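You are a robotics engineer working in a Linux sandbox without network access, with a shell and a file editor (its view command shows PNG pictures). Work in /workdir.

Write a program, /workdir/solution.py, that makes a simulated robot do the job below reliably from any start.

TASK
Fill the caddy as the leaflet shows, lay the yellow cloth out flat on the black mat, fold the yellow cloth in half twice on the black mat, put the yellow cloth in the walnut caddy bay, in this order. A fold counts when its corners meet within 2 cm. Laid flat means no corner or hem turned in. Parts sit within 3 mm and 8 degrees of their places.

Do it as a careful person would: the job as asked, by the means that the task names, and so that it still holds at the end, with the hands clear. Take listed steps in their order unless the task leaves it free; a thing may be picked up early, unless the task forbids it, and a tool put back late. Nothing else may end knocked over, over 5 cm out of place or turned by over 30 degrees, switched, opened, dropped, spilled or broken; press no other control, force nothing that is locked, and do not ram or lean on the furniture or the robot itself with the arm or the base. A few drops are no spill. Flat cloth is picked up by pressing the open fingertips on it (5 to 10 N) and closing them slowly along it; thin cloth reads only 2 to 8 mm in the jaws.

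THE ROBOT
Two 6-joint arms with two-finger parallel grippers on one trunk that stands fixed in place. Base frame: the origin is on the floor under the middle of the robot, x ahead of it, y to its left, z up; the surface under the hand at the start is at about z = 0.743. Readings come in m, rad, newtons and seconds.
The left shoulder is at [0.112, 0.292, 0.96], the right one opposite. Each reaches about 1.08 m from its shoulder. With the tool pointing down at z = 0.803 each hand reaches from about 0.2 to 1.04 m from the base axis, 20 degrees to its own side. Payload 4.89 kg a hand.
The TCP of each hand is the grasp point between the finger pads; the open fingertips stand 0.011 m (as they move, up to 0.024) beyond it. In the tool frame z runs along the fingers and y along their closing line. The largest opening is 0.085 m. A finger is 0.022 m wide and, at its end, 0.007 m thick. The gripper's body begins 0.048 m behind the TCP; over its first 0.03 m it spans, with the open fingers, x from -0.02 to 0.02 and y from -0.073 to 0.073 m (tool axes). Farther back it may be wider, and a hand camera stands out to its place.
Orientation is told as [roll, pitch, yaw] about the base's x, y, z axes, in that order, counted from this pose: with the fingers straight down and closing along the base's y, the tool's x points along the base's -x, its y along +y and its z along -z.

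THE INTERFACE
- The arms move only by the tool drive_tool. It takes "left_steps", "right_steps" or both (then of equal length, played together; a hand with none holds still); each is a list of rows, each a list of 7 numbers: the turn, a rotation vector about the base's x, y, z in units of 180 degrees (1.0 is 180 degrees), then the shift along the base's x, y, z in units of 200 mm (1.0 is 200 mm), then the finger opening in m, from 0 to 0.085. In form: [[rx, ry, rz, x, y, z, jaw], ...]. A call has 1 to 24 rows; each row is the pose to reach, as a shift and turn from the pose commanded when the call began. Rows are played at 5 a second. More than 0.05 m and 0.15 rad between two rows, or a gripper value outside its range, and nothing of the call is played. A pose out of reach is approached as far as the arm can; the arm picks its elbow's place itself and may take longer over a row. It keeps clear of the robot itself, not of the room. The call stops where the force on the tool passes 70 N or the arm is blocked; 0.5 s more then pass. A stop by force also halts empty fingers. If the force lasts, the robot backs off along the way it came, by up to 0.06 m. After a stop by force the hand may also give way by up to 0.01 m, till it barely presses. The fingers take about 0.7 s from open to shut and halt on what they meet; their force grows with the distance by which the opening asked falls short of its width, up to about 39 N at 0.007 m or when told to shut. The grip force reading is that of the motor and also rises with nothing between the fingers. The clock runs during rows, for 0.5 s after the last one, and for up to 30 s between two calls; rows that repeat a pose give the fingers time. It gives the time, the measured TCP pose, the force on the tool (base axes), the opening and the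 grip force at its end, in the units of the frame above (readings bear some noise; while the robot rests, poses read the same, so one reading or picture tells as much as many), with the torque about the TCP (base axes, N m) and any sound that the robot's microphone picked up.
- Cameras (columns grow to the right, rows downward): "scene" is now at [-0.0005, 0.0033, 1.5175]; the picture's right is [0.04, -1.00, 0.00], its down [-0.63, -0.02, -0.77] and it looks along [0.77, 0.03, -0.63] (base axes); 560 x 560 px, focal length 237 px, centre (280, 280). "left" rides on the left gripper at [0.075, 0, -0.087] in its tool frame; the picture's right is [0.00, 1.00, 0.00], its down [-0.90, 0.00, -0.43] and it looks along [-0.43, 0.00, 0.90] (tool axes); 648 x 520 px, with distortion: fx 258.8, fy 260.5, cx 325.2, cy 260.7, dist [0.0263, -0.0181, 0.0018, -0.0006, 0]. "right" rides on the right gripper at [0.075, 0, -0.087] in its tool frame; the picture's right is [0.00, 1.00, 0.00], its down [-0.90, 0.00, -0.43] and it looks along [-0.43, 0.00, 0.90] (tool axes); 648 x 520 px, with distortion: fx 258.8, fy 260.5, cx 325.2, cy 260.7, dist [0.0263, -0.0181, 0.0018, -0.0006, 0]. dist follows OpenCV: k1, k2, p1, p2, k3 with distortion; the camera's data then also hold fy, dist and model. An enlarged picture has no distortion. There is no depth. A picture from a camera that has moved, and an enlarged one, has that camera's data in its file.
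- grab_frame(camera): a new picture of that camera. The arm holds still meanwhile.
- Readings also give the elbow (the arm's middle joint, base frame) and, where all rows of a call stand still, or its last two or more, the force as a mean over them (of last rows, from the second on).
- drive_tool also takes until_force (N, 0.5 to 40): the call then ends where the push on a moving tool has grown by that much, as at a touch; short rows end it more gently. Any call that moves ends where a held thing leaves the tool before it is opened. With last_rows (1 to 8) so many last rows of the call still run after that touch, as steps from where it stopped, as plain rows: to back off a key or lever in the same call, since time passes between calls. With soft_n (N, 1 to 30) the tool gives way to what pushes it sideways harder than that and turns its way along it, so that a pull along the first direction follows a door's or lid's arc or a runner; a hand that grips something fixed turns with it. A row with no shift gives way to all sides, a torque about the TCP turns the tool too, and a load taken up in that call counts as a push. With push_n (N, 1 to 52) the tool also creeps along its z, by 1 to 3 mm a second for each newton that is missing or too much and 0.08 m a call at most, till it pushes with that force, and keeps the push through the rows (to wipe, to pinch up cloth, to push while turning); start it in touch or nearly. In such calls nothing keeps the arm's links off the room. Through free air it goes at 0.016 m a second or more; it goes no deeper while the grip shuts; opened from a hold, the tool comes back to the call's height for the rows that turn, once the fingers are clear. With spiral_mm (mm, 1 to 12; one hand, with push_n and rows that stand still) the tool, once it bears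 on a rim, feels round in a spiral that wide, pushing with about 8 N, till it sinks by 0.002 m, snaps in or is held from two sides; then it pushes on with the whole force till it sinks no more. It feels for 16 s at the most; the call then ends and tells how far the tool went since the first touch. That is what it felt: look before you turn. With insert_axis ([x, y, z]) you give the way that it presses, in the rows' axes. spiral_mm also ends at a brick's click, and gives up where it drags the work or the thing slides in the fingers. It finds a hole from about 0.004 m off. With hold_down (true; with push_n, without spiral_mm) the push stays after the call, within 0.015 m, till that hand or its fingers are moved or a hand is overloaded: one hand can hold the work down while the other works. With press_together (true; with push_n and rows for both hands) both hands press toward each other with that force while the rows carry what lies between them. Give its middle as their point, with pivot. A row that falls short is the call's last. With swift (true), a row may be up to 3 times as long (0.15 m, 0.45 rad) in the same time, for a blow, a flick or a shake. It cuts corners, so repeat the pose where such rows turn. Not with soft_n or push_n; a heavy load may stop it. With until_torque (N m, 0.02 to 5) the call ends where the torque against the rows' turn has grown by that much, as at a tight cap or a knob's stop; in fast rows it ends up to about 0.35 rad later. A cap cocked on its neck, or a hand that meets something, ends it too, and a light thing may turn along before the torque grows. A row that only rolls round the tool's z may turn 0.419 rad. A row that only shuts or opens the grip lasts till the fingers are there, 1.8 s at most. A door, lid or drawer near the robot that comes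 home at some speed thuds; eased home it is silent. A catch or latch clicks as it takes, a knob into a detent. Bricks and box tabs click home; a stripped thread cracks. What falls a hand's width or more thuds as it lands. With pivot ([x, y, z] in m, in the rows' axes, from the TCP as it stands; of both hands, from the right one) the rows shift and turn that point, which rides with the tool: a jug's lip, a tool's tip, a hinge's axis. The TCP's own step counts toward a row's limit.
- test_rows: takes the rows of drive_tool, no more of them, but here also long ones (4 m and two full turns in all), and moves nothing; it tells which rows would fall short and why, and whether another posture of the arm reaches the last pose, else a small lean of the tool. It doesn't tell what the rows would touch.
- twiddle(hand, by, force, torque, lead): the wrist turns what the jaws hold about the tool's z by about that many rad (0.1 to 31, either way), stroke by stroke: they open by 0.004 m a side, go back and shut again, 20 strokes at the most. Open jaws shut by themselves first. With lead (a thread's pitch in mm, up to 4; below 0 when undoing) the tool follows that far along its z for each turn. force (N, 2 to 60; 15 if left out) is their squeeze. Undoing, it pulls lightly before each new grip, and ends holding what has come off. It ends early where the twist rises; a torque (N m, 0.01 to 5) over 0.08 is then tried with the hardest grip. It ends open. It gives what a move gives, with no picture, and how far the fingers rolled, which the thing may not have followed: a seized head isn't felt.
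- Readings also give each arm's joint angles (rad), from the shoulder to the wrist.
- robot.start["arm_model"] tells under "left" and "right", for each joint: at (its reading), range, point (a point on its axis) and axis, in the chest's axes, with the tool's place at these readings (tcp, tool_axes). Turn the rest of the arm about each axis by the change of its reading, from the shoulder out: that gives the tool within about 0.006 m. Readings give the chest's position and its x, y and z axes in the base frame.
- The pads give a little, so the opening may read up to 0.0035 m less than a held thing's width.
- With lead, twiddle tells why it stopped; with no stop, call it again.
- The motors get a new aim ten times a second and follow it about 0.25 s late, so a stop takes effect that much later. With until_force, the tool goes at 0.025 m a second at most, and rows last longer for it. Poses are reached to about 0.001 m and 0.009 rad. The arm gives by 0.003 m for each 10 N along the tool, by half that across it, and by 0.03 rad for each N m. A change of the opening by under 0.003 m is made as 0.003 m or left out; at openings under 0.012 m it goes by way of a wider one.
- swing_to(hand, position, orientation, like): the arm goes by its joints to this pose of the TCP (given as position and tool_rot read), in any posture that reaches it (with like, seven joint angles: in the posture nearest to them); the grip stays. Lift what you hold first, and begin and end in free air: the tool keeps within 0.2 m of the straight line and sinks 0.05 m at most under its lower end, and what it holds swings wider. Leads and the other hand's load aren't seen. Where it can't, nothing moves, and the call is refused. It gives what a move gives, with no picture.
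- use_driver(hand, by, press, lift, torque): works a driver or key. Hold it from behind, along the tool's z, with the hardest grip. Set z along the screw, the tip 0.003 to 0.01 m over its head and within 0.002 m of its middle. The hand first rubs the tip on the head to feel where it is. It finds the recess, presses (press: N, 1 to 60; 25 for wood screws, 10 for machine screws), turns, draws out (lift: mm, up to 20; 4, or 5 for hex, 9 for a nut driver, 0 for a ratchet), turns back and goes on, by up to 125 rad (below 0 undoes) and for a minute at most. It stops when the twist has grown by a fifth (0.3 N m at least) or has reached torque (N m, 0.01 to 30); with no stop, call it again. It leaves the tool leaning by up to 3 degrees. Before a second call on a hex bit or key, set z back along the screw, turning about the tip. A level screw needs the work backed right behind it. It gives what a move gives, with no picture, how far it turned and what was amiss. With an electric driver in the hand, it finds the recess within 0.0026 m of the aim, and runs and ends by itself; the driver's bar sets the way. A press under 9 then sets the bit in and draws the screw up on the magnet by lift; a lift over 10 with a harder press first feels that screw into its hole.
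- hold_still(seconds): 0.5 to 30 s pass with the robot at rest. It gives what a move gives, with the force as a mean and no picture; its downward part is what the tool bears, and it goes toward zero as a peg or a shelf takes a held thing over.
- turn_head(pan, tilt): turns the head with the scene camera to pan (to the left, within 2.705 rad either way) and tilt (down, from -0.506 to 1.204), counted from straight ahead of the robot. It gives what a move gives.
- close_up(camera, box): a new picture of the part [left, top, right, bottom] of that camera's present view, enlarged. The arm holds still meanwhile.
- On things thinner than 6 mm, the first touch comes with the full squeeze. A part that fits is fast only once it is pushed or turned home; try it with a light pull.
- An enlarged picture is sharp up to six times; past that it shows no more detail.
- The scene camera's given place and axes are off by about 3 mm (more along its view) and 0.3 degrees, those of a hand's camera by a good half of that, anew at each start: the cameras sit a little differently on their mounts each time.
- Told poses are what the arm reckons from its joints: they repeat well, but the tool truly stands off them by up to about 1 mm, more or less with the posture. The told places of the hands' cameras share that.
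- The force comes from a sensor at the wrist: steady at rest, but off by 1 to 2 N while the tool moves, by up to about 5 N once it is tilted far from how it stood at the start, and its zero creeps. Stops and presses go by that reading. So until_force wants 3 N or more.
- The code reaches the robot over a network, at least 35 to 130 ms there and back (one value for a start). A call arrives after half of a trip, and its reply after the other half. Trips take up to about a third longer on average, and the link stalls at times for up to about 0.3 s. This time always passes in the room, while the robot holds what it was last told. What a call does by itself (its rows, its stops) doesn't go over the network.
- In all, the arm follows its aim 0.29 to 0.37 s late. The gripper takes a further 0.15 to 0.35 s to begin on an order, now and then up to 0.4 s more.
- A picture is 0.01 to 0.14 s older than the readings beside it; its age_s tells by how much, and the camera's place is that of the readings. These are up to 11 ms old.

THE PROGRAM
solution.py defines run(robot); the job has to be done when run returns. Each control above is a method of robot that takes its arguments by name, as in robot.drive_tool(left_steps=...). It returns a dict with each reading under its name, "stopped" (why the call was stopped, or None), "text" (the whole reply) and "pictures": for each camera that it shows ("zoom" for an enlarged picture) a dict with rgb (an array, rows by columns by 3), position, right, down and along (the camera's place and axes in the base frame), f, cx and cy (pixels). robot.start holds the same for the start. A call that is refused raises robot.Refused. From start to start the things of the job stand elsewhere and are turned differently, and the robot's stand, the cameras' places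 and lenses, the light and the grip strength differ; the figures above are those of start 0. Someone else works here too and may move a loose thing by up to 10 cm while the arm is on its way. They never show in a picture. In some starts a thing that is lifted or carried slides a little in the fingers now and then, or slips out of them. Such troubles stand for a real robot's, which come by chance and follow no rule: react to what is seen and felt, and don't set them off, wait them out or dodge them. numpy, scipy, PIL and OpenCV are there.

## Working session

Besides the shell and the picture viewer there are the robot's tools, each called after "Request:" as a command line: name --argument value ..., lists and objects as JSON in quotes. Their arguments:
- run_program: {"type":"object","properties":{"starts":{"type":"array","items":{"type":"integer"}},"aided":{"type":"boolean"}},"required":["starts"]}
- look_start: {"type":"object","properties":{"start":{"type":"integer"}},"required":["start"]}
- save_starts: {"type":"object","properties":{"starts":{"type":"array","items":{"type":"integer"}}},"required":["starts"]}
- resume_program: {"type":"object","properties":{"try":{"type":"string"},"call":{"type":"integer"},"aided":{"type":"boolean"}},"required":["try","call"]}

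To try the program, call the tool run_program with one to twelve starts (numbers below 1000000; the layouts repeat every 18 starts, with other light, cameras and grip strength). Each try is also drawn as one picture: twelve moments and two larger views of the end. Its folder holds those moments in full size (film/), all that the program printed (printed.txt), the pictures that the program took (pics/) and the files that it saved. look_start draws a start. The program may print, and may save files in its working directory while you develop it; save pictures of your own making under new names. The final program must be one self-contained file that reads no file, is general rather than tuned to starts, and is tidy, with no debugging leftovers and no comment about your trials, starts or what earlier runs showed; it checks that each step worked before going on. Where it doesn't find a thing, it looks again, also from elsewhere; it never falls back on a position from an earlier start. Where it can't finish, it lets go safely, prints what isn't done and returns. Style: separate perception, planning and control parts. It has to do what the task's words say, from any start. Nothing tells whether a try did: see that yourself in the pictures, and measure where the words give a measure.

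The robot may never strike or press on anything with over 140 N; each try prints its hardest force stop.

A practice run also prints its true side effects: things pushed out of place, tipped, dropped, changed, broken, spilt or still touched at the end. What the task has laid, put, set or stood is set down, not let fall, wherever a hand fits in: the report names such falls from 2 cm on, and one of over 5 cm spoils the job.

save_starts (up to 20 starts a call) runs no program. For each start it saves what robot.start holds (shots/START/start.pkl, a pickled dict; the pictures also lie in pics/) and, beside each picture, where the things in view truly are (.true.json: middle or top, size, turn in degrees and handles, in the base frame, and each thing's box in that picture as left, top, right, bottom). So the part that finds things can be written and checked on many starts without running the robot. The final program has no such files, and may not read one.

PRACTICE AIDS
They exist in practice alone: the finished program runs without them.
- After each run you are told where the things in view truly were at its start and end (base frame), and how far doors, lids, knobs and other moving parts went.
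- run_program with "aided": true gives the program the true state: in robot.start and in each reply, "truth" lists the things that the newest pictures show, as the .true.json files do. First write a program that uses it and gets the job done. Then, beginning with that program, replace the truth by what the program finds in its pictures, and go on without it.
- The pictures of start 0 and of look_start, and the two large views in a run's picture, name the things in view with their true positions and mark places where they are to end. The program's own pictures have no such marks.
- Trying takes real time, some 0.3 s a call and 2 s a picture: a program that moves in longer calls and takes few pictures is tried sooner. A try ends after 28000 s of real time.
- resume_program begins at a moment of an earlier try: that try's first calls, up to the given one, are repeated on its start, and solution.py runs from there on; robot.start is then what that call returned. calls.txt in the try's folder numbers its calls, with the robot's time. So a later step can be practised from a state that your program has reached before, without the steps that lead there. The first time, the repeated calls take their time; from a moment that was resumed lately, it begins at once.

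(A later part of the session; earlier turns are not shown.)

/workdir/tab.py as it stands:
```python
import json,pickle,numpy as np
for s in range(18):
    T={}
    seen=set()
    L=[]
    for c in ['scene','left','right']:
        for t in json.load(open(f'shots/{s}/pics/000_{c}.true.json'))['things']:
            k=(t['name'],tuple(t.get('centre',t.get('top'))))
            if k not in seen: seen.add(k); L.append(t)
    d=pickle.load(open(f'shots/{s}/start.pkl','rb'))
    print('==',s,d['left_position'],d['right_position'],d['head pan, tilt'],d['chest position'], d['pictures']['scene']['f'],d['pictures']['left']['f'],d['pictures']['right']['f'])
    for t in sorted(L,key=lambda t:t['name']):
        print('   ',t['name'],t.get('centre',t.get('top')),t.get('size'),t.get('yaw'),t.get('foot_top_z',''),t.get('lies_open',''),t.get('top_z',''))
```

View /workdir/pics/m.png

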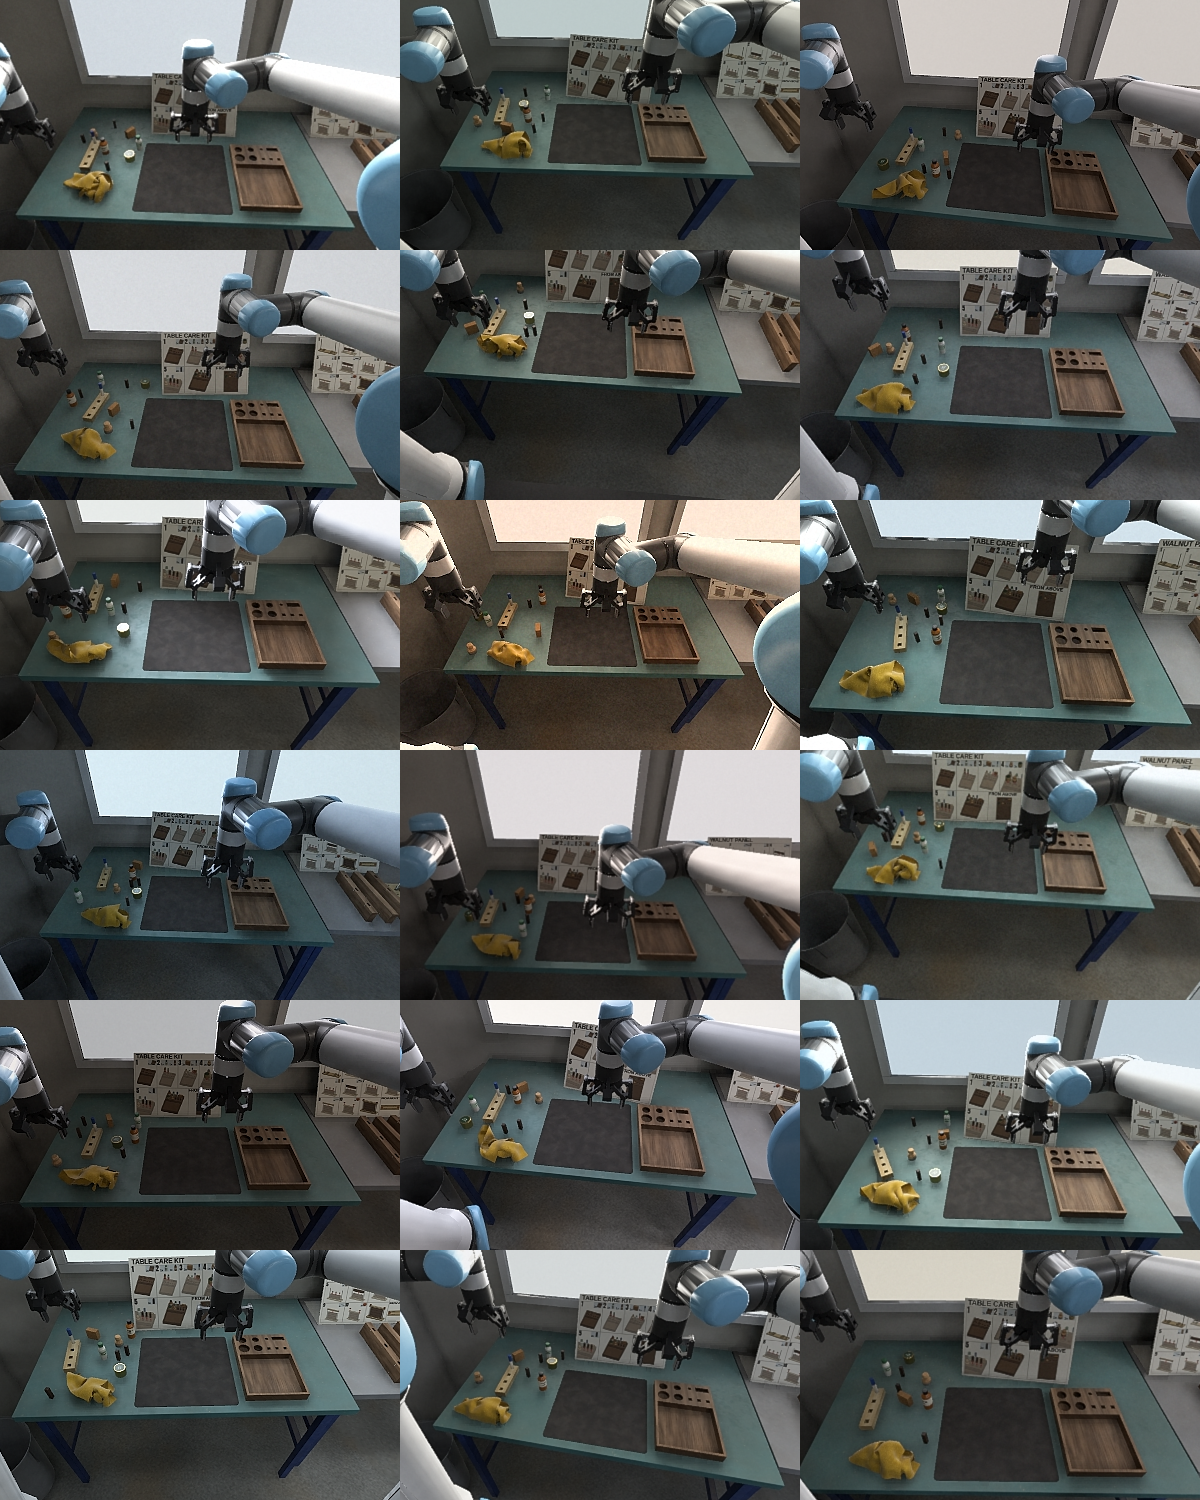

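```bash
cd /workdir; python3 tab.py | tail -n +147 | cut -c1-110 | sed 's/\[0.0[0-9]*, 0.[0-9]*, 0.[0-9]*\] //'
cat > solution.py <<'E'
import numpy as np
from scipy.spatial.transform import Rotation as Rot
def run(robot):
    s=robot.start
    print(s.keys())
    print(s.get('truth'))
    rows=[[0,0,0,0,-0.35/0.2*(i+1)/10,0.1/0.2*(i+1)/10,0.085] for i in range(10)]
    r=robot.drive_tool(right_steps=rows)
    print(r['text']); print(r.keys(), r['pictures'].keys())
    r=robot.grab_frame(camera='scene')
    print(r['text']); print(r.keys(), r['pictures'].keys())
    r=robot.close_up(camera='scene',box=[245,215,345,295])
    print(r['text']); print(r.keys(), {k:(v if k!='rgb' else v.shape) for k,v in r['pictures']['zoom'].items()})
    r=robot.close_up(camera='scene',box=[160,270,260,360])
    r=robot.close_up(camera='scene',box=[320,280,410,370])
    r=robot.grab_frame(camera='right')
    r=robot.close_up(camera='right',box=[220,200,430,400])
    print({k:(v if k!='rgb' else v.shape) for k,v in r['pictures']['zoom'].items()})
    r=robot.close_up(camera='left',box=[200,270,370,440])
    r=robot.close_up(camera='left',box=[200,160,370,330])
E
```

```text
== 10 [0.5382, 0.3692, 1.0386] [0.5572, -0.0629, 1.0079] [0.037, 0.581] [-0.0001, 0.0002, 0.9597] 252.1 258.8 
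    black mat [0.812, 0.015, 0.743] [0.37, 0.37] -90.0   
    cork block [1.027, 0.347, 0.763] -23.0 [0.74, 0.786]  
    filler stick [0.917, 0.395, 0.766] 99.0 [0.74, 0.792]  
    filler stick [0.835, 0.266, 0.766] -53.0 [0.74, 0.792]  
    filler stick [0.974, 0.343, 0.766] -14.0 [0.74, 0.792]  
    table oil bottle [0.912, 0.28, 0.784] 135.0 [0.74, 0.828]  
    touch up pen [0.955, 0.461, 0.792] -86.0 [0.748, 0.836]  
    walnut caddy bay [0.751, -0.305, 0.746] [0.204, 0.196] -90.0   
    wax applicator [0.977, 0.277, 0.765] 71.0 [0.74, 0.79]  
    wax tin [0.856, 0.537, 0.758] -50.0 [0.74, 0.776]  
    wood soap bottle [0.763, 0.271, 0.78] 10.0 [0.74, 0.82]  
    yellow cloth [0.684, 0.351, 0.761] None None  0.22 0.795
== 11 [0.523, 0.3457, 1.0362] [0.5527, -0.0938, 0.988] [0.075, 0.873] 254.0 258.8 258
    black mat [0.762, 0.015, 0.743] [0.37, 0.37] -90.0   
    cork block [0.749, 0.518, 0.763] -155.0 [0.74, 0.786]  
    filler stick [0.826, 0.492, 0.766] -18.0 [0.74, 0.792]  
    filler stick [0.933, 0.554, 0.766] 116.0 [0.74, 0.792]  
    filler stick [0.683, 0.216, 0.766] 21.0 [0.74, 0.792]  
    table oil bottle [0.968, 0.359, 0.784] 107.0 [0.74, 0.828]  
    touch up pen [0.931, 0.43, 0.792] -90.0 [0.748, 0.836]  
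    walnut caddy [0.757, -0.305, 0.757] [0.22, 0.324, 0.034] -90.0 [0.74, 0.774]  
    walnut caddy bay [0.701, -0.305, 0.746] [0.204, 0.196] -90.0   
    wax applicator [0.838, 0.349, 0.765] 83.0 [0.74, 0.79]  
    wax tin [0.929, 0.265, 0.758] -65.0 [0.74, 0.776]  
    wood soap bottle [0.774, 0.301, 0.78] 166.0 [0.74, 0.82]  
    yellow cloth [0.642, 0.387, 0.76] None None  0.21 0.801
== 12 [0.5429, 0.3867, 1.018] [0.5485, -0.116, 1.0711] [-0.003, 0.716] [-0.0, -0.0001, 0.96] 253.3 258.8 258.8
    black mat [0.712, -0.035, 0.743] [0.37, 0.37] -90.0   
    cork block [0.924, 0.332, 0.763] -157.0 [0.74, 0.786]  
    filler stick [0.835, 0.448, 0.766] 106.0 [0.74, 0.792]  
    filler stick [0.709, 0.232, 0.766] -29.0 [0.74, 0.792]  
    filler stick [0.917, 0.45, 0.766] -126.0 [0.74, 0.792]  
    pen holder [0.786, 0.379, 0.752] -91.0 [0.74, 0.764]  
    table oil bottle [0.805, 0.197, 0.784] -91.0 [0.74, 0.828]  
    touch up pen [0.852, 0.377, 0.792] -91.0 [0.748, 0.836]  
    walnut caddy [0.707, -0.355, 0.757] [0.22, 0.324, 0.034] -90.0 [0.74, 0.774]  
    walnut caddy bay [0.651, -0.355, 0.746] [0.204, 0.196] -90.0   
    wax applicator [0.671, 0.489, 0.765] -142.0 [0.74, 0.79]  
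    wax tin [0.781, 0.27, 0.758] 74.0 [0.74, 0.776]  
    wood soap bottle [0.905, 0.195, 0.78] -155.0 [0.74, 0.82]  
    yellow cloth [0.592, 0.326, 0.764] None None  0.2 0.805
== 13 [0.4383, 0.4757, 1.0287] [0.5605, 0.001, 0.9938] [0.119, 0.843] 245.6 258.8 258.8
    black mat [0.662, 0.065, 0.743] [0.37, 0.37] -90.0   
    cork block [0.884, 0.395, 0.763] 134.0 [0.74, 0.786]  
    filler stick [0.645, 0.339, 0.766] -9.0 [0.74, 0.792]  
    filler stick [0.615, 0.393, 0.766] 82.0 [0.74, 0.792]  
    filler stick [0.858, 0.456, 0.766] -36.0 [0.74, 0.792]  
    pen holder [0.747, 0.485, 0.752] -90.0 [0.74, 0.764]  
    table oil bottle [0.806, 0.398, 0.784] 175.0 [0.74, 0.828]  
    touch up pen [0.813, 0.485, 0.792] -90.0 [0.748, 0.836]  
    walnut caddy [0.657, -0.255, 0.757] [0.22, 0.324, 0.034] -90.0 [0.74, 0.774]  
    walnut caddy bay [0.601, -0.255, 0.746] [0.204, 0.196] -90.0   
    wax applicator [0.817, 0.301, 0.765] -113.0 [0.74, 0.79]  
    wax tin [0.637, 0.567, 0.758] 62.0 [0.74, 0.776]  
    wood soap bottle [0.733, 0.57, 0.78] -69.0 [0.74, 0.82]  
    yellow cloth [0.528, 0.392, 0.763] None None  0.21 0.808
== 14 [0.6291, 0.4062, 1.045] [0.6141, -0.1206, 1.0208] [0.031, 0.644] [0.0001, -0.0001, 0.9602] 262.2 258.8 2
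    black mat [0.712, -0.035, 0.743] [0.37, 0.37] -90.0   
    cork block [0.953, 0.202, 0.763] -77.0 [0.74, 0.786]  
    filler stick [1.047, 0.364, 0.766] -29.0 [0.74, 0.792]  
    filler stick [0.914, 0.264, 0.766] 122.0 [0.74, 0.792]  
    filler stick [0.698, 0.264, 0.766] -142.0 [0.74, 0.792]  
    leaflet [1.024, -0.109, 0.873] [0.42, 0.193, 0.265] -98.0 [0.74, 1.005]  
    pen holder [0.772, 0.43, 0.752] -60.0 [0.74, 0.764]  
    table oil bottle [0.891, 0.199, 0.784] 9.0 [0.74, 0.828]  
    touch up pen [0.829, 0.463, 0.792] -60.0 [0.748, 0.836]  
    walnut caddy [0.707, -0.355, 0.757] [0.22, 0.324, 0.034] -90.0 [0.74, 0.774]  
    walnut caddy bay [0.651, -0.355, 0.746] [0.204, 0.196] -90.0   
    wax applicator [0.817, 0.32, 0.765] -54.0 [0.74, 0.79]  
    wax tin [0.703, 0.201, 0.758] -42.0 [0.74, 0.776]  
    wood soap bottle [1.064, 0.201, 0.78] 180.0 [0.74, 0.82]  
    yellow cloth [0.608, 0.343, 0.761] None None  0.22 0.795
== 15 [0.6887, 0.357, 1.0041] [0.5467, -0.1234, 1.0377] [-0.024, 0.857] 264.2 258.8 258
    black mat [0.712, -0.035, 0.743] [0.37, 0.37] -90.0   
    cork block [0.908, 0.359, 0.763] -109.0 [0.74, 0.786]  
    filler stick [0.766, 0.232, 0.766] -109.0 [0.74, 0.792]  
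    filler stick [0.579, 0.45, 0.766] 76.0 [0.74, 0.792]  
    filler stick [0.794, 0.199, 0.766] 162.0 [0.74, 0.792]  
    pen holder [0.784, 0.423, 0.752] -84.0 [0.74, 0.764]  
    table oil bottle [0.912, 0.194, 0.784] 174.0 [0.74, 0.828]  
    touch up pen [0.849, 0.43, 0.792] -84.0 [0.748, 0.836]  
    walnut caddy [0.707, -0.355, 0.757] [0.22, 0.324, 0.034] -90.0 [0.74, 0.774]  
    walnut caddy bay [0.651, -0.355, 0.746] [0.204, 0.196] -90.0   
    wax applicator [0.856, 0.242, 0.765] -103.0 [0.74, 0.79]  
    wax tin [0.689, 0.214, 0.758] 8.0 [0.74, 0.776]  
    wood soap bottle [0.779, 0.294, 0.78] -155.0 [0.74, 0.82]  
    yellow cloth [0.6, 0.311, 0.76] None None  0.21 0.793
== 16 [0.6003, 0.424, 1.0771] [0.5535, -0.0889, 1.0702] [0.192, 0.759] [-0.0001, 0.0001, 0.9601] 253.2 258.8 2
    black mat [0.662, 0.065, 0.743] [0.37, 0.37] -90.0   
    cork block [0.877, 0.487, 0.763] 144.0 [0.74, 0.786]  
    filler stick [0.876, 0.376, 0.766] -110.0 [0.74, 0.792]  
    filler stick [0.769, 0.401, 0.766] 152.0 [0.74, 0.792]  
    filler stick [0.918, 0.279, 0.766] 96.0 [0.74, 0.792]  
    pen holder [0.72, 0.478, 0.752] -88.0 [0.74, 0.764]  
    table oil bottle [0.711, 0.317, 0.784] 44.0 [0.74, 0.828]  
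    touch up pen [0.786, 0.48, 0.792] -88.0 [0.748, 0.836]  
    walnut caddy [0.657, -0.255, 0.757] [0.22, 0.324, 0.034] -90.0 [0.74, 0.774]  
    walnut caddy bay [0.601, -0.255, 0.746] [0.204, 0.196] -90.0   
    wax applicator [0.699, 0.602, 0.765] -133.0 [0.74, 0.79]  
    wax tin [0.856, 0.314, 0.758] 108.0 [0.74, 0.776]  
    wood soap bottle [0.924, 0.351, 0.78] 9.0 [0.74, 0.82]  
    yellow cloth [0.544, 0.49, 0.76] None None  0.22 0.789
== 17 [0.6287, 0.4389, 1.0307] [0.5499, -0.1107, 1.0422] [0.014, 0.801] [-0.0001, 0.0002, 0.9599] 266.6 258.8 
    black mat [0.512, -0.035, 0.743] [0.37, 0.37] -90.0   
    cork block [0.62, 0.289, 0.763] -120.0 [0.74, 0.786]  
    filler stick [0.666, 0.322, 0.766] 165.0 [0.74, 0.792]  
    filler stick [0.758, 0.331, 0.766] 180.0 [0.74, 0.792]  
    filler stick [0.455, 0.19, 0.766] -102.0 [0.74, 0.792]  
    leaflet [0.834, -0.127, 0.873] [0.42, 0.193, 0.265] -97.0 [0.74, 1.005]  
    pen holder [0.585, 0.4, 0.752] -89.0 [0.74, 0.764]  
    table oil bottle [0.605, 0.205, 0.784] -38.0 [0.74, 0.828]  
    touch up pen [0.651, 0.402, 0.792] -89.0 [0.748, 0.836]  
    walnut caddy [0.507, -0.355, 0.757] [0.22, 0.324, 0.034] -90.0 [0.74, 0.774]  
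    walnut caddy bay [0.451, -0.355, 0.746] [0.204, 0.196] -90.0   
    wax applicator [0.722, 0.228, 0.765] -35.0 [0.74, 0.79]  
    wax tin [0.851, 0.322, 0.758] 60.0 [0.74, 0.776]  
    wood soap bottle [0.772, 0.394, 0.78] 43.0 [0.74, 0.82]  
    yellow cloth [0.385, 0.294, 0.763] None None  0.21 0.798
```

Request:
run_program --starts '[0]' --aided true

```text
start 0: the program ran to its end; ended at 4 s after 9 calls; force stops 0; side effects: none; picture: runs/003_start0/film.png
truly, at the start (base frame, m): table oil bottle middle [0.774, 0.377, 0.784], turned -178.0 degrees; wood soap bottle middle [0.806, 0.225, 0.78], turned -103.0 degrees; touch up pen middle [0.813, 0.435, 0.792], turned -90.0 degrees; cork block middle [0.894, 0.285, 0.763], turned 140.0 degrees; wax tin middle [0.736, 0.256, 0.758], turned 47.0 degrees; wax applicator middle [0.879, 0.463, 0.765], turned 92.0 degrees; filler stick middle [0.839, 0.501, 0.766], turned -176.0 degrees; filler stick middle [0.669, 0.337, 0.766], turned -126.0 degrees; filler stick middle [0.958, 0.379, 0.766], turned -73.0 degrees; yellow cloth middle [0.576, 0.372, 0.762], its own corners [[0.529, 0.411, 0.741], [0.563, 0.317, 0.741], [0.535, 0.358, 0.789], [0.609, 0.491, 0.741]], 20% lying open; black mat top [0.662, 0.015, 0.743], turned -90.0 degrees; walnut caddy bay top [0.601, -0.305, 0.746], turned -90.0 degrees; pen holder middle [0.747, 0.435, 0.752], turned -90.0 degrees; walnut caddy middle [0.657, -0.305, 0.757], turned -90.0 degrees
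truly, at the end (base frame, m): table oil bottle middle [0.774, 0.377, 0.784], turned -178.0 degrees; wood soap bottle middle [0.806, 0.225, 0.78], turned -103.0 degrees; touch up pen middle [0.813, 0.435, 0.792], turned -90.0 degrees; cork block middle [0.894, 0.285, 0.763], turned 140.0 degrees; wax tin middle [0.736, 0.256, 0.758], turned 47.0 degrees; wax applicator middle [0.879, 0.463, 0.765], turned 92.0 degrees; filler stick middle [0.839, 0.501, 0.766], turned -176.0 degrees; filler stick middle [0.669, 0.337, 0.766], turned -126.0 degrees; filler stick middle [0.958, 0.379, 0.766], turned -73.0 degrees; yellow cloth middle [0.576, 0.372, 0.762], its own corners [[0.529, 0.411, 0.741], [0.563, 0.317, 0.741], [0.535, 0.358, 0.789], [0.609, 0.491, 0.741]], 20% lying open; black mat top [0.662, 0.015, 0.743], turned -90.0 degrees; walnut caddy bay top [0.601, -0.305, 0.746], turned -90.0 degrees; pen holder middle [0.747, 0.435, 0.752], turned -90.0 degrees; walnut caddy middle [0.657, -0.305, 0.757], turned -90.0 degrees
at', 'top': [0.662, 0.015, 0.743], 'size': [0.37, 0.37], 'yaw': -90.0}, {'name': 'walnut caddy bay', 'top': [0.601, -0.305, 0.746], 'size': [0.204, 0.196], 'yaw': -90.0}, {'name': 'pen holder', 'centre': [0.747, 0.435, 0.752], 'size': [0.044, 0.17, 0.024], 'yaw': -90.0, 'tilt': 0, 'foot_top_z': [0.74, 0.764]}, {'name': 'walnut caddy', 'centre': [0.657, -0.305, 0.757], 'size': [0.22, 0.324, 0.034], 'yaw': -90.0, 'tilt': 0, 'foot_top_z': [0.74, 0.774]}]
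time: 2.8
left_position: [0.503, 0.4568, 1.0361]
left_tool_rot: [0.0, 0.0, 0.0]
left_wrist_force: [0.1, 0.0, -0.1]
left_moment: [-0.02, 0.01, 0.0]
left_width: 0.0851
left_grasp_force: 0.2
left_joint angles: [-0.389, -0.129, 0.0, 1.965, 1.838, 1.571, -0.391]
left_elbow: [0.012, 0.3931, 1.381]
right_position: [0.559, -0.3653, 1.1286]
right_tool_rot: [0.003, -0.002, 0.0]
right_wrist_force: [0.0, -0.1, -0.2]
right_moment: [0.0, 0.04, 0.01]
right_width: 0.0851
right_grasp_force: 0.0
right_joint angles: [-0.162, -0.019, 0.0, 1.627, 1.607, 1.567, -0.162]
right_elbow: [0.053, -0.412, 1.3849]
right joints allow a turn about the tool's z of: [3.142, -2.793]
chest position: [-0.0001, -0.0001, 0.9599]
chest axes: [[1.0, -0.0001, 0.0], [0.0001, 1.0, 0.0], [0.0, 0.0, 1.0]]
head pan, tilt: [0.038, 0.684]
dict_keys(['stopped', 'text', 'time', 'left_position', 'left_tool_rot', 'left_wrist_force', 'left_moment', 'left_width', 'left_grasp_force', 'left_joint angles', 'left_elbow', 'right_position', 'right_tool_rot', 'right_wrist_force', 'right_moment', 'right_width', 'right_grasp_force', 'right_joint angles', 'right_elbow', "right joints allow a turn about the tool's z of", 'chest position', 'chest axes', 'head pan, tilt', 'truth', 'pictures']) dict_keys([])
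taken
dict_keys(['stopped', 'text', 'taken', 'truth', 'pictures']) dict_keys(['scene'])
5.60 times; it has an f, cx and cy of its own
dict_keys(['stopped', 'text', '5.60 times; it has an f, cx and cy of its own', 'truth', 'pictures']) {'position': array([-5.0000e-04,  3.4000e-03,  1.5175e+00]), 'right': array([ 0.0391, -0.9992,  0.    ]), 'down': array([-0.6318, -0.0247, -0.7747]), 'along': array([ 0.7742,  0.0303, -0.6323]), 'f': 1325.6, 'cx': 196.0, 'cy': 420.0, 'age_s': 0.054, 'rgb': (560, 560, 3)}
{'position': array([ 0.4841, -0.3646,  1.2157]), 'right': array([ 6.e-04,  1.e+00, -7.e-04]), 'down': array([ 9.020e-01, -2.000e-04,  4.318e-01]), 'along': array([ 4.318e-01, -9.000e-04, -9.020e-01]), 'f': 681.1, 'cx': 324.1, 'cy': 158.5, 'age_s': 0.025, 'rgb': (520, 648, 3)}
```

```bash
cd /workdir; ls -R runs/003_start0; cat runs/003_start0/calls.txt
```

```text
runs/003_start0:
calls.txt
film
film.png
pics
printed.txt
solution.py

runs/003_start0/film:
00_0s.png
01_0s.png
02_0s.png
03_3s.png
04_3s.png
05_3s.png
06_3s.png
07_3s.png
08_3s.png
09_4s.png
10_4s.png
11_4s.png

runs/003_start0/pics:
000_left.json
000_left.png
000_right.json
000_right.png
000_scene.json
000_scene.png
002_scene.json
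002_scene.png
003_zoom.json
003_zoom.png
004_zoom.json
004_zoom.png
005_zoom.json
005_zoom.png
006_right.json
006_right.png
007_zoom.json
007_zoom.png
008_zoom.json
008_zoom.png
009_zoom.json
009_zoom.png
1 2.8 s drive_tool
2 2.9 s grab_frame
3 3.0 s close_up
4 3.1 s close_up
5 3.2 s close_up
6 3.3 s grab_frame
7 3.5 s close_up
8 3.6 s close_up
9 3.7 s close_up
```

View /workdir/runs/003_start0/film.png

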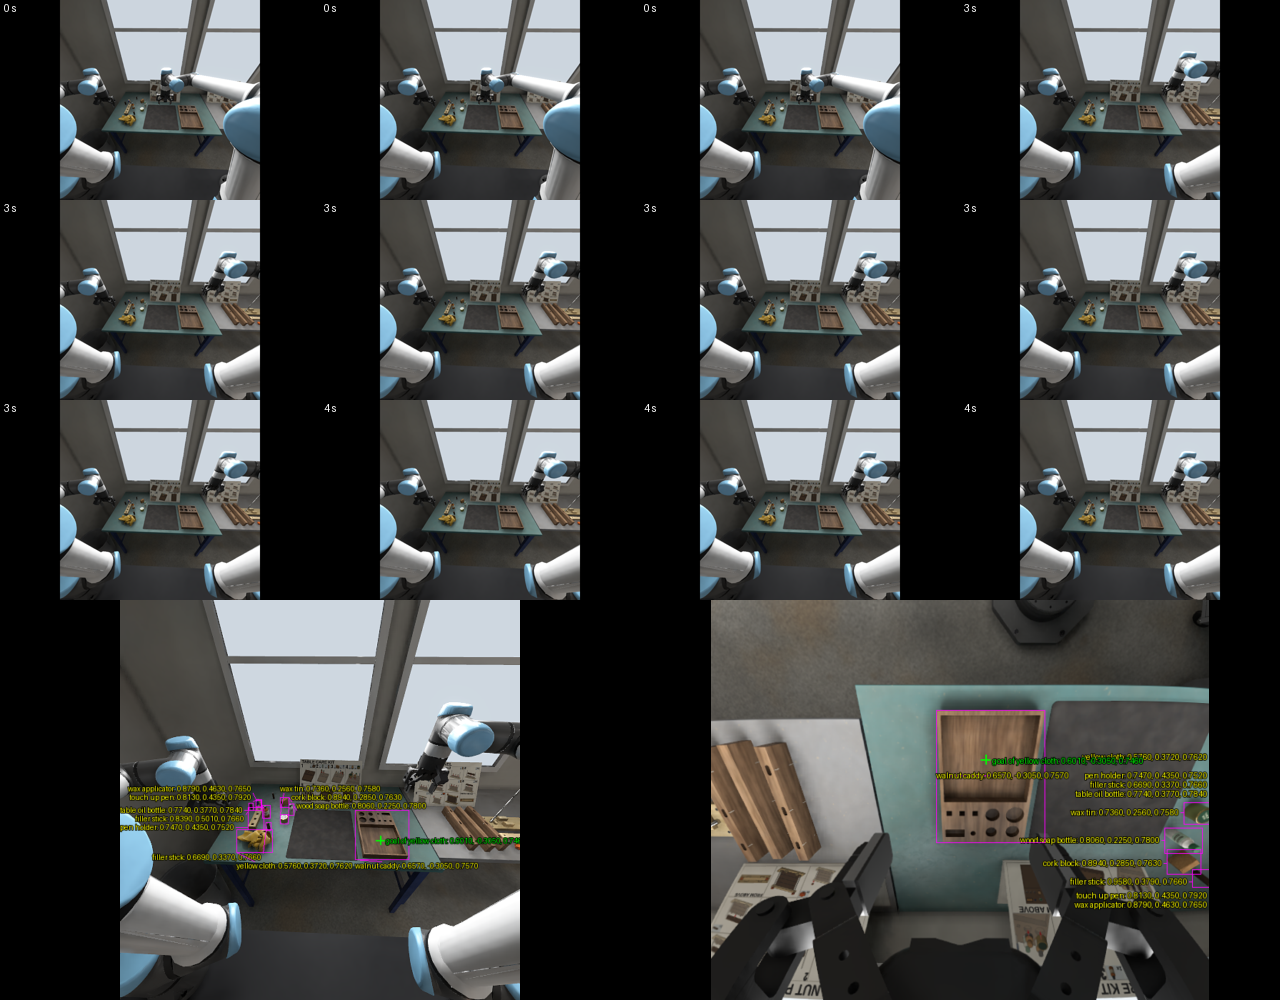

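```bash
cd /workdir; cat > mont.py <<'E'
import sys
from PIL import Image, ImageDraw
import os
def mont(files,out,cols=3,w=None):
    ims=[Image.open(f).convert('RGB') if isinstance(f,str) else Image.fromarray(f) for f in files]
    if w: ims=[i.resize((w,int(i.height*w/i.width)),Image.LANCZOS) for i in ims]
    W=max(i.width for i in ims);H=max(i.height for i in ims)
    rows=(len(ims)+cols-1)//cols
    M=Image.new('RGB',(W*cols,H*rows))
    d=ImageDraw.Draw(M)
    for k,i in enumerate(ims):
        M.paste(i,(k%cols*W,k//cols*H))
        d.text((k%cols*W+3,k//cols*H+3),os.path.basename(files[k]) if isinstance(files[k],str) else str(k),fill=(255,0,255))
    M.save(out)
if __name__=='__main__':
    mont(sys.argv[4:],sys.argv[1],int(sys.argv[2]),int(sys.argv[3]) or None)
E
python3 mont.py pics/m.png 3 0 runs/003_start0/pics/00{3,4,5,7,8,9}_zoom.png
```

```text
(no output)
```

View /workdir/pics/m.png

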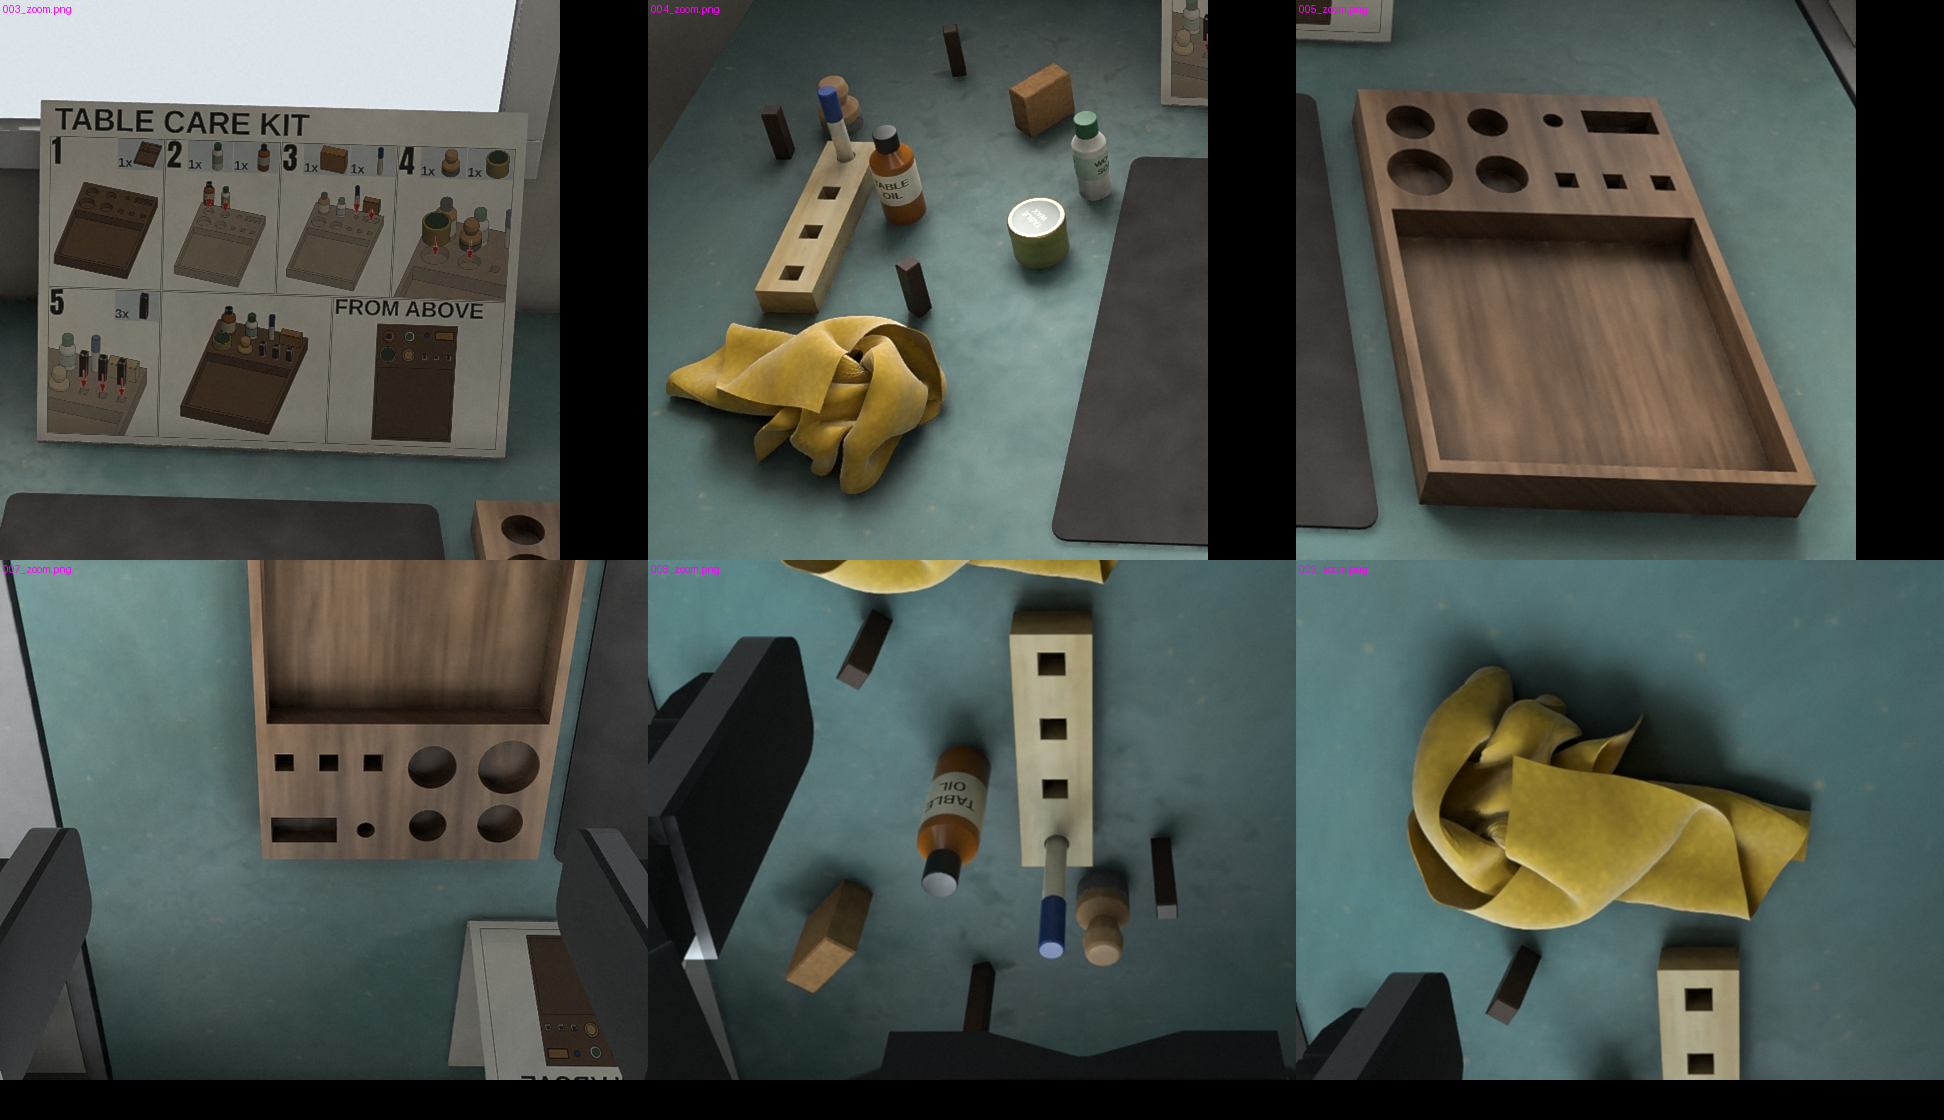

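```bash
cd /workdir; cat > lib0.py <<'E'
import numpy as np, time, pickle
from scipy.spatial.transform import Rotation as Rot
R0=np.diag([-1.,1,-1])
def rpy(r,p,y): return Rot.from_euler('xyz',[r,p,y]).as_matrix()@R0
def down(yaw=0,pitch=0,roll=0): return rpy(roll,pitch,yaw)
class Rig:
    def __init__(s,robot):
        s.robot=robot; s.r=robot.start
        if 'left_position' not in s.r: s.r=robot.hold_still(seconds=0.5)
        s.cmd={h:s.meas(h) for h in('left','right')}
        s.jaw={h:(0.085 if s.r[h+'_width']>0.08 else (0 if s.r[h+'_grasp_force']>5 else s.r[h+'_width'])) for h in('left','right')}
        s.log=[]
    def meas(s,h): return np.array(s.r[h+'_position']),rpy(*s.r[h+'_tool_rot'])
    def play(s,paths,**kw):
        n=len(next(iter(paths.values())))
        for i in range(0,n,24):
            a={}
            for h,P in paths.items():
                p0,Q0=s.cmd[h]
                a[h+'_steps']=[[*(Rot.from_matrix(Q@Q0.T).as_rotvec()/np.pi),*((p-p0)/0.2),j] for p,Q,j in P[i:i+24]]
                a[h+'_steps']=[[float(x) for x in r] for r in a[h+'_steps']]
            t=time.time(); t0=s.r['time']
            s.r=s.robot.drive_tool(**a,**kw)
            msg=''
            for h,P in paths.items():
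                p,Q,j=P[min(i+23,n-1)]
                m=s.meas(h)
                s.jaw[h]=j
                e=m[0]-p
                s.cmd[h]=(p,Q) if not s.r['stopped'] and np.linalg.norm(e)<0.004 and not kw else m
                msg+=f" {h} {m[0]} e={np.round(e*1000,1)} w={s.r[h+'_width']} g={s.r[h+'_grasp_force']} F={s.r[h+'_wrist_force']}"
            print(f"  drive {s.r['time']:.1f} (+{s.r['time']-t0:.1f}s, real {time.time()-t:.1f}){msg} {s.r['stopped'] or ''}")
            if s.r['stopped']: break
        return s.r
    def go(s,v=0.2,w=0.6,hold=0,opts={},**tg):
        """tg: hand=(p,R,jaw) or list of those"""
        tg={h:(t if isinstance(t,list) else [t]) for h,t in tg.items()}
        cur={h:(*s.cmd[h],s.jaw[h]) for h in tg}
        paths={h:[] for h in tg}
        for k in range(len(next(iter(tg.values())))):
            n=1; nxt={}
            for h in tg:
                t=list(tg[h][k])+[None]*3
                p=cur[h][0] if t[0] is None else np.array(t[0],float); Q=cur[h][1] if t[1] is None else t[1]; j=cur[h][2] if t[2] is None else t[2]
                nxt[h]=(p,Q,j)
                n=max(n,int(np.ceil(np.linalg.norm(p-cur[h][0])/(v*0.2))),int(np.ceil(Rot.from_matrix(Q@cur[h][1].T).magnitude()/(w*0.2))))
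            for h in tg:
                p,Q,j=nxt[h]; rv=Rot.from_matrix(Q@cur[h][1].T).as_rotvec()
                for i in range(1,n+1):
                    paths[h].append((cur[h][0]+(p-cur[h][0])*i/n,Rot.from_rotvec(rv*i/n).as_matrix()@cur[h][1],j))
            cur=nxt
        for h in tg: paths[h]+=[paths[h][-1]]*hold
        return s.play(paths,**opts)
    def pic(s,cam,box=None):
        t=time.time()
        r=s.robot.grab_frame(camera=cam) if box is None else s.robot.close_up(camera=cam,box=[int(b) for b in box])
        p=r['pictures'][cam if box is None else 'zoom']
        s.truth=r.get('truth')
        print(f'  pic {cam} {box} real {time.time()-t:.1f}')
        return p
E
cat > solution.py <<'E'
import sys,os
print(os.getcwd(), os.listdir('.'))
sys.path.insert(0,'/workdir')
from lib0 import *
def run(robot):
    g=Rig(robot)
    g.go(right=([0.78,-0.305,0.90],down()),left=([0.66,0.30,1.0],down()))
    for i in range(3):
        r=robot.hold_still(seconds=0.5); print(r['right_position'],r['right_tool_rot'],r['left_position'],r['left_tool_rot'])
    g.go(right=([0.835,-0.305,0.88],down()),hold=3)
    g.pic('right'); g.pic('right',[180,50,470,280])
    g.go(right=([0.78,-0.305,0.9],down(1.57)),hold=3)
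    g.pic('right')
    g.go(right=([0.70,-0.305,0.88],down(3.0-0.5)),hold=3)
    g.pic('right')
    g.go(right=([0.70,-0.305,0.95],down(1.0)))
    g.go(right=([0.74,-0.06,0.93],down(0,-0.3)),hold=3)
    g.pic('right')
    g.go(right=([0.74,-0.06,0.98],down(0,-1.0)),hold=3)
    g.pic('right')
    for b in ([150,20,330,170],[320,20,500,170],[150,150,330,300],[320,150,500,300]): g.pic('right',b)
    g.pic('left')
    print(robot.test_rows(left_steps=[[0,0,0,0.5,0,0,0.085],[0,0,0,1.5,0,0,0.085],[0,0,0,2,0,0,0.085]]))
E
```

```text
(no output)
```

Request:
run_program --starts '[0]'

```text
start 0: the program ran to its end; ended at 27 s after 22 calls; force stops 0; side effects: none; picture: runs/004_start0/film.png
truly, at the start (base frame, m): table oil bottle middle [0.774, 0.377, 0.784], turned -178.0 degrees; wood soap bottle middle [0.806, 0.225, 0.78], turned -103.0 degrees; touch up pen middle [0.813, 0.435, 0.792], turned -90.0 degrees; cork block middle [0.894, 0.285, 0.763], turned 140.0 degrees; wax tin middle [0.736, 0.256, 0.758], turned 47.0 degrees; wax applicator middle [0.879, 0.463, 0.765], turned 92.0 degrees; filler stick middle [0.839, 0.501, 0.766], turned -176.0 degrees; filler stick middle [0.669, 0.337, 0.766], turned -126.0 degrees; filler stick middle [0.958, 0.379, 0.766], turned -73.0 degrees; yellow cloth middle [0.576, 0.372, 0.762], its own corners [[0.529, 0.411, 0.741], [0.563, 0.317, 0.741], [0.535, 0.358, 0.789], [0.609, 0.491, 0.741]], 20% lying open; black mat top [0.662, 0.015, 0.743], turned -90.0 degrees; walnut caddy bay top [0.601, -0.305, 0.746], turned -90.0 degrees; pen holder middle [0.747, 0.435, 0.752], turned -90.0 degrees; walnut caddy middle [0.657, -0.305, 0.757], turned -90.0 degrees
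truly, at the end (base frame, m): table oil bottle middle [0.774, 0.377, 0.784], turned -178.0 degrees; wood soap bottle middle [0.806, 0.225, 0.78], turned -103.0 degrees; touch up pen middle [0.813, 0.435, 0.792], turned -90.0 degrees; cork block middle [0.894, 0.285, 0.763], turned 140.0 degrees; wax tin middle [0.736, 0.256, 0.758], turned 47.0 degrees; wax applicator middle [0.879, 0.463, 0.765], turned 92.0 degrees; filler stick middle [0.839, 0.501, 0.766], turned -176.0 degrees; filler stick middle [0.669, 0.337, 0.766], turned -126.0 degrees; filler stick middle [0.958, 0.379, 0.766], turned -73.0 degrees; yellow cloth middle [0.576, 0.372, 0.762], its own corners [[0.529, 0.411, 0.741], [0.563, 0.317, 0.741], [0.535, 0.358, 0.789], [0.609, 0.491, 0.741]], 20% lying open; black mat top [0.662, 0.015, 0.743], turned -90.0 degrees; walnut caddy bay top [0.601, -0.305, 0.746], turned -90.0 degrees; pen holder middle [0.747, 0.435, 0.752], turned -90.0 degrees; leaflet middle [1.008, -0.028, 0.873], turned -91.0 degrees; walnut caddy middle [0.657, -0.305, 0.757], turned -90.0 degrees
/workdir/runs/004_start0 ['.link', 'solution.py', 'printed.txt', 'pics']
  drive 3.7 (+3.7s, real 1.6) right [ 0.7805 -0.3044  0.8998] e=[ 0.5  0.6 -0.2] w=0.0851 g=0.1 F=[-0.4, 0.0, -0.5] left [0.6598 0.3012 1.0005] e=[-0.2  1.2  0.5] w=0.0851 g=0.1 F=[-0.1, 0.1, 0.3] 
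[0.7805, -0.3044, 0.8999] [0.0, 0.0, 0.0] [0.6598, 0.3013, 1.0006] [0.0, 0.0, 0.0]
[0.7805, -0.3044, 0.8999] [0.0, 0.0, 0.0] [0.6598, 0.3012, 1.0006] [0.0, 0.0, 0.0]
[0.7805, -0.3044, 0.8999] [0.0, 0.0, 0.0] [0.6598, 0.3012, 1.0006] [0.0, 0.0, 0.0]
  drive 9.6 (+5.9s, real 1.0) right [ 0.8355 -0.3051  0.8803] e=[ 0.5 -0.1  0.3] w=0.0851 g=0.1 F=[0.2, -0.1, 0.1] 
  pic right None real 0.9
  pic right [180, 50, 470, 280] real 0.7
  drive 14.0 (+4.4s, real 1.8) right [ 0.7802 -0.305   0.9005] e=[0.2 0.  0.5] w=0.0851 g=0.0 F=[0.8, -0.6, -0.7] 
  pic right None real 1.2
  drive 17.1 (+3.1s, real 1.3) right [ 0.7    -0.3047  0.8802] e=[0.  0.3 0.2] w=0.0851 g=0.2 F=[-0.3, 0.1, 0.1] 
  pic right None real 0.9
  drive 20.5 (+3.4s, real 1.4) right [ 0.7    -0.3046  0.9503] e=[0.  0.4 0.3] w=0.0851 g=0.1 F=[-0.2, -0.5, -0.5] 
  drive 23.7 (+3.2s, real 1.5) right [ 0.7398 -0.0601  0.9298] e=[-0.2 -0.1 -0.2] w=0.0851 g=0.1 F=[0.3, -1.0, -0.1] 
  pic right None real 0.8
  drive 26.3 (+2.6s, real 1.1) right [ 0.7403 -0.0603  0.9802] e=[ 0.3 -0.3  0.2] w=0.0851 g=0.0 F=[1.3, -1.8, -0.1] 
  pic right None real 0.9
  pic right [150, 20, 330, 170] real 0.6
  pic right [320, 20, 500, 170] real 0.7
  pic right [150, 150, 330, 300] real 0.6
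  pic right [320, 150, 500, 300] real 0.6
  pic left None real 0.9
{'stopped': None, 'text': 'left hand would fall short: row 2, 3 (row 2: joint 3 at its end (1 is at the shoulder); short by 0.029 m and 0.0 rad; no clear posture reaches the last pose from here)', 'left hand would fall short': 'row 2, 3 (row 2: joint 3 at its end (1 is at the shoulder); short by 0.029 m and 0.0 rad; no clear posture reaches the last pose from here)', 'pictures': {}}
```

```bash
cd /workdir; ls runs/004_start0/pics/*.png; python3 mont.py pics/m.png 3 0 $(ls runs/004_start0/pics/*.png | tail -n +4)
```

```text
runs/004_start0/pics/000_left.png
runs/004_start0/pics/000_right.png
runs/004_start0/pics/000_scene.png
runs/004_start0/pics/007_right.png
runs/004_start0/pics/008_zoom.png
runs/004_start0/pics/011_right.png
runs/004_start0/pics/013_right.png
runs/004_start0/pics/017_right.png
runs/004_start0/pics/020_right.png
runs/004_start0/pics/021_zoom.png
runs/004_start0/pics/022_zoom.png
runs/004_start0/pics/023_zoom.png
runs/004_start0/pics/024_zoom.png
runs/004_start0/pics/025_left.png
```

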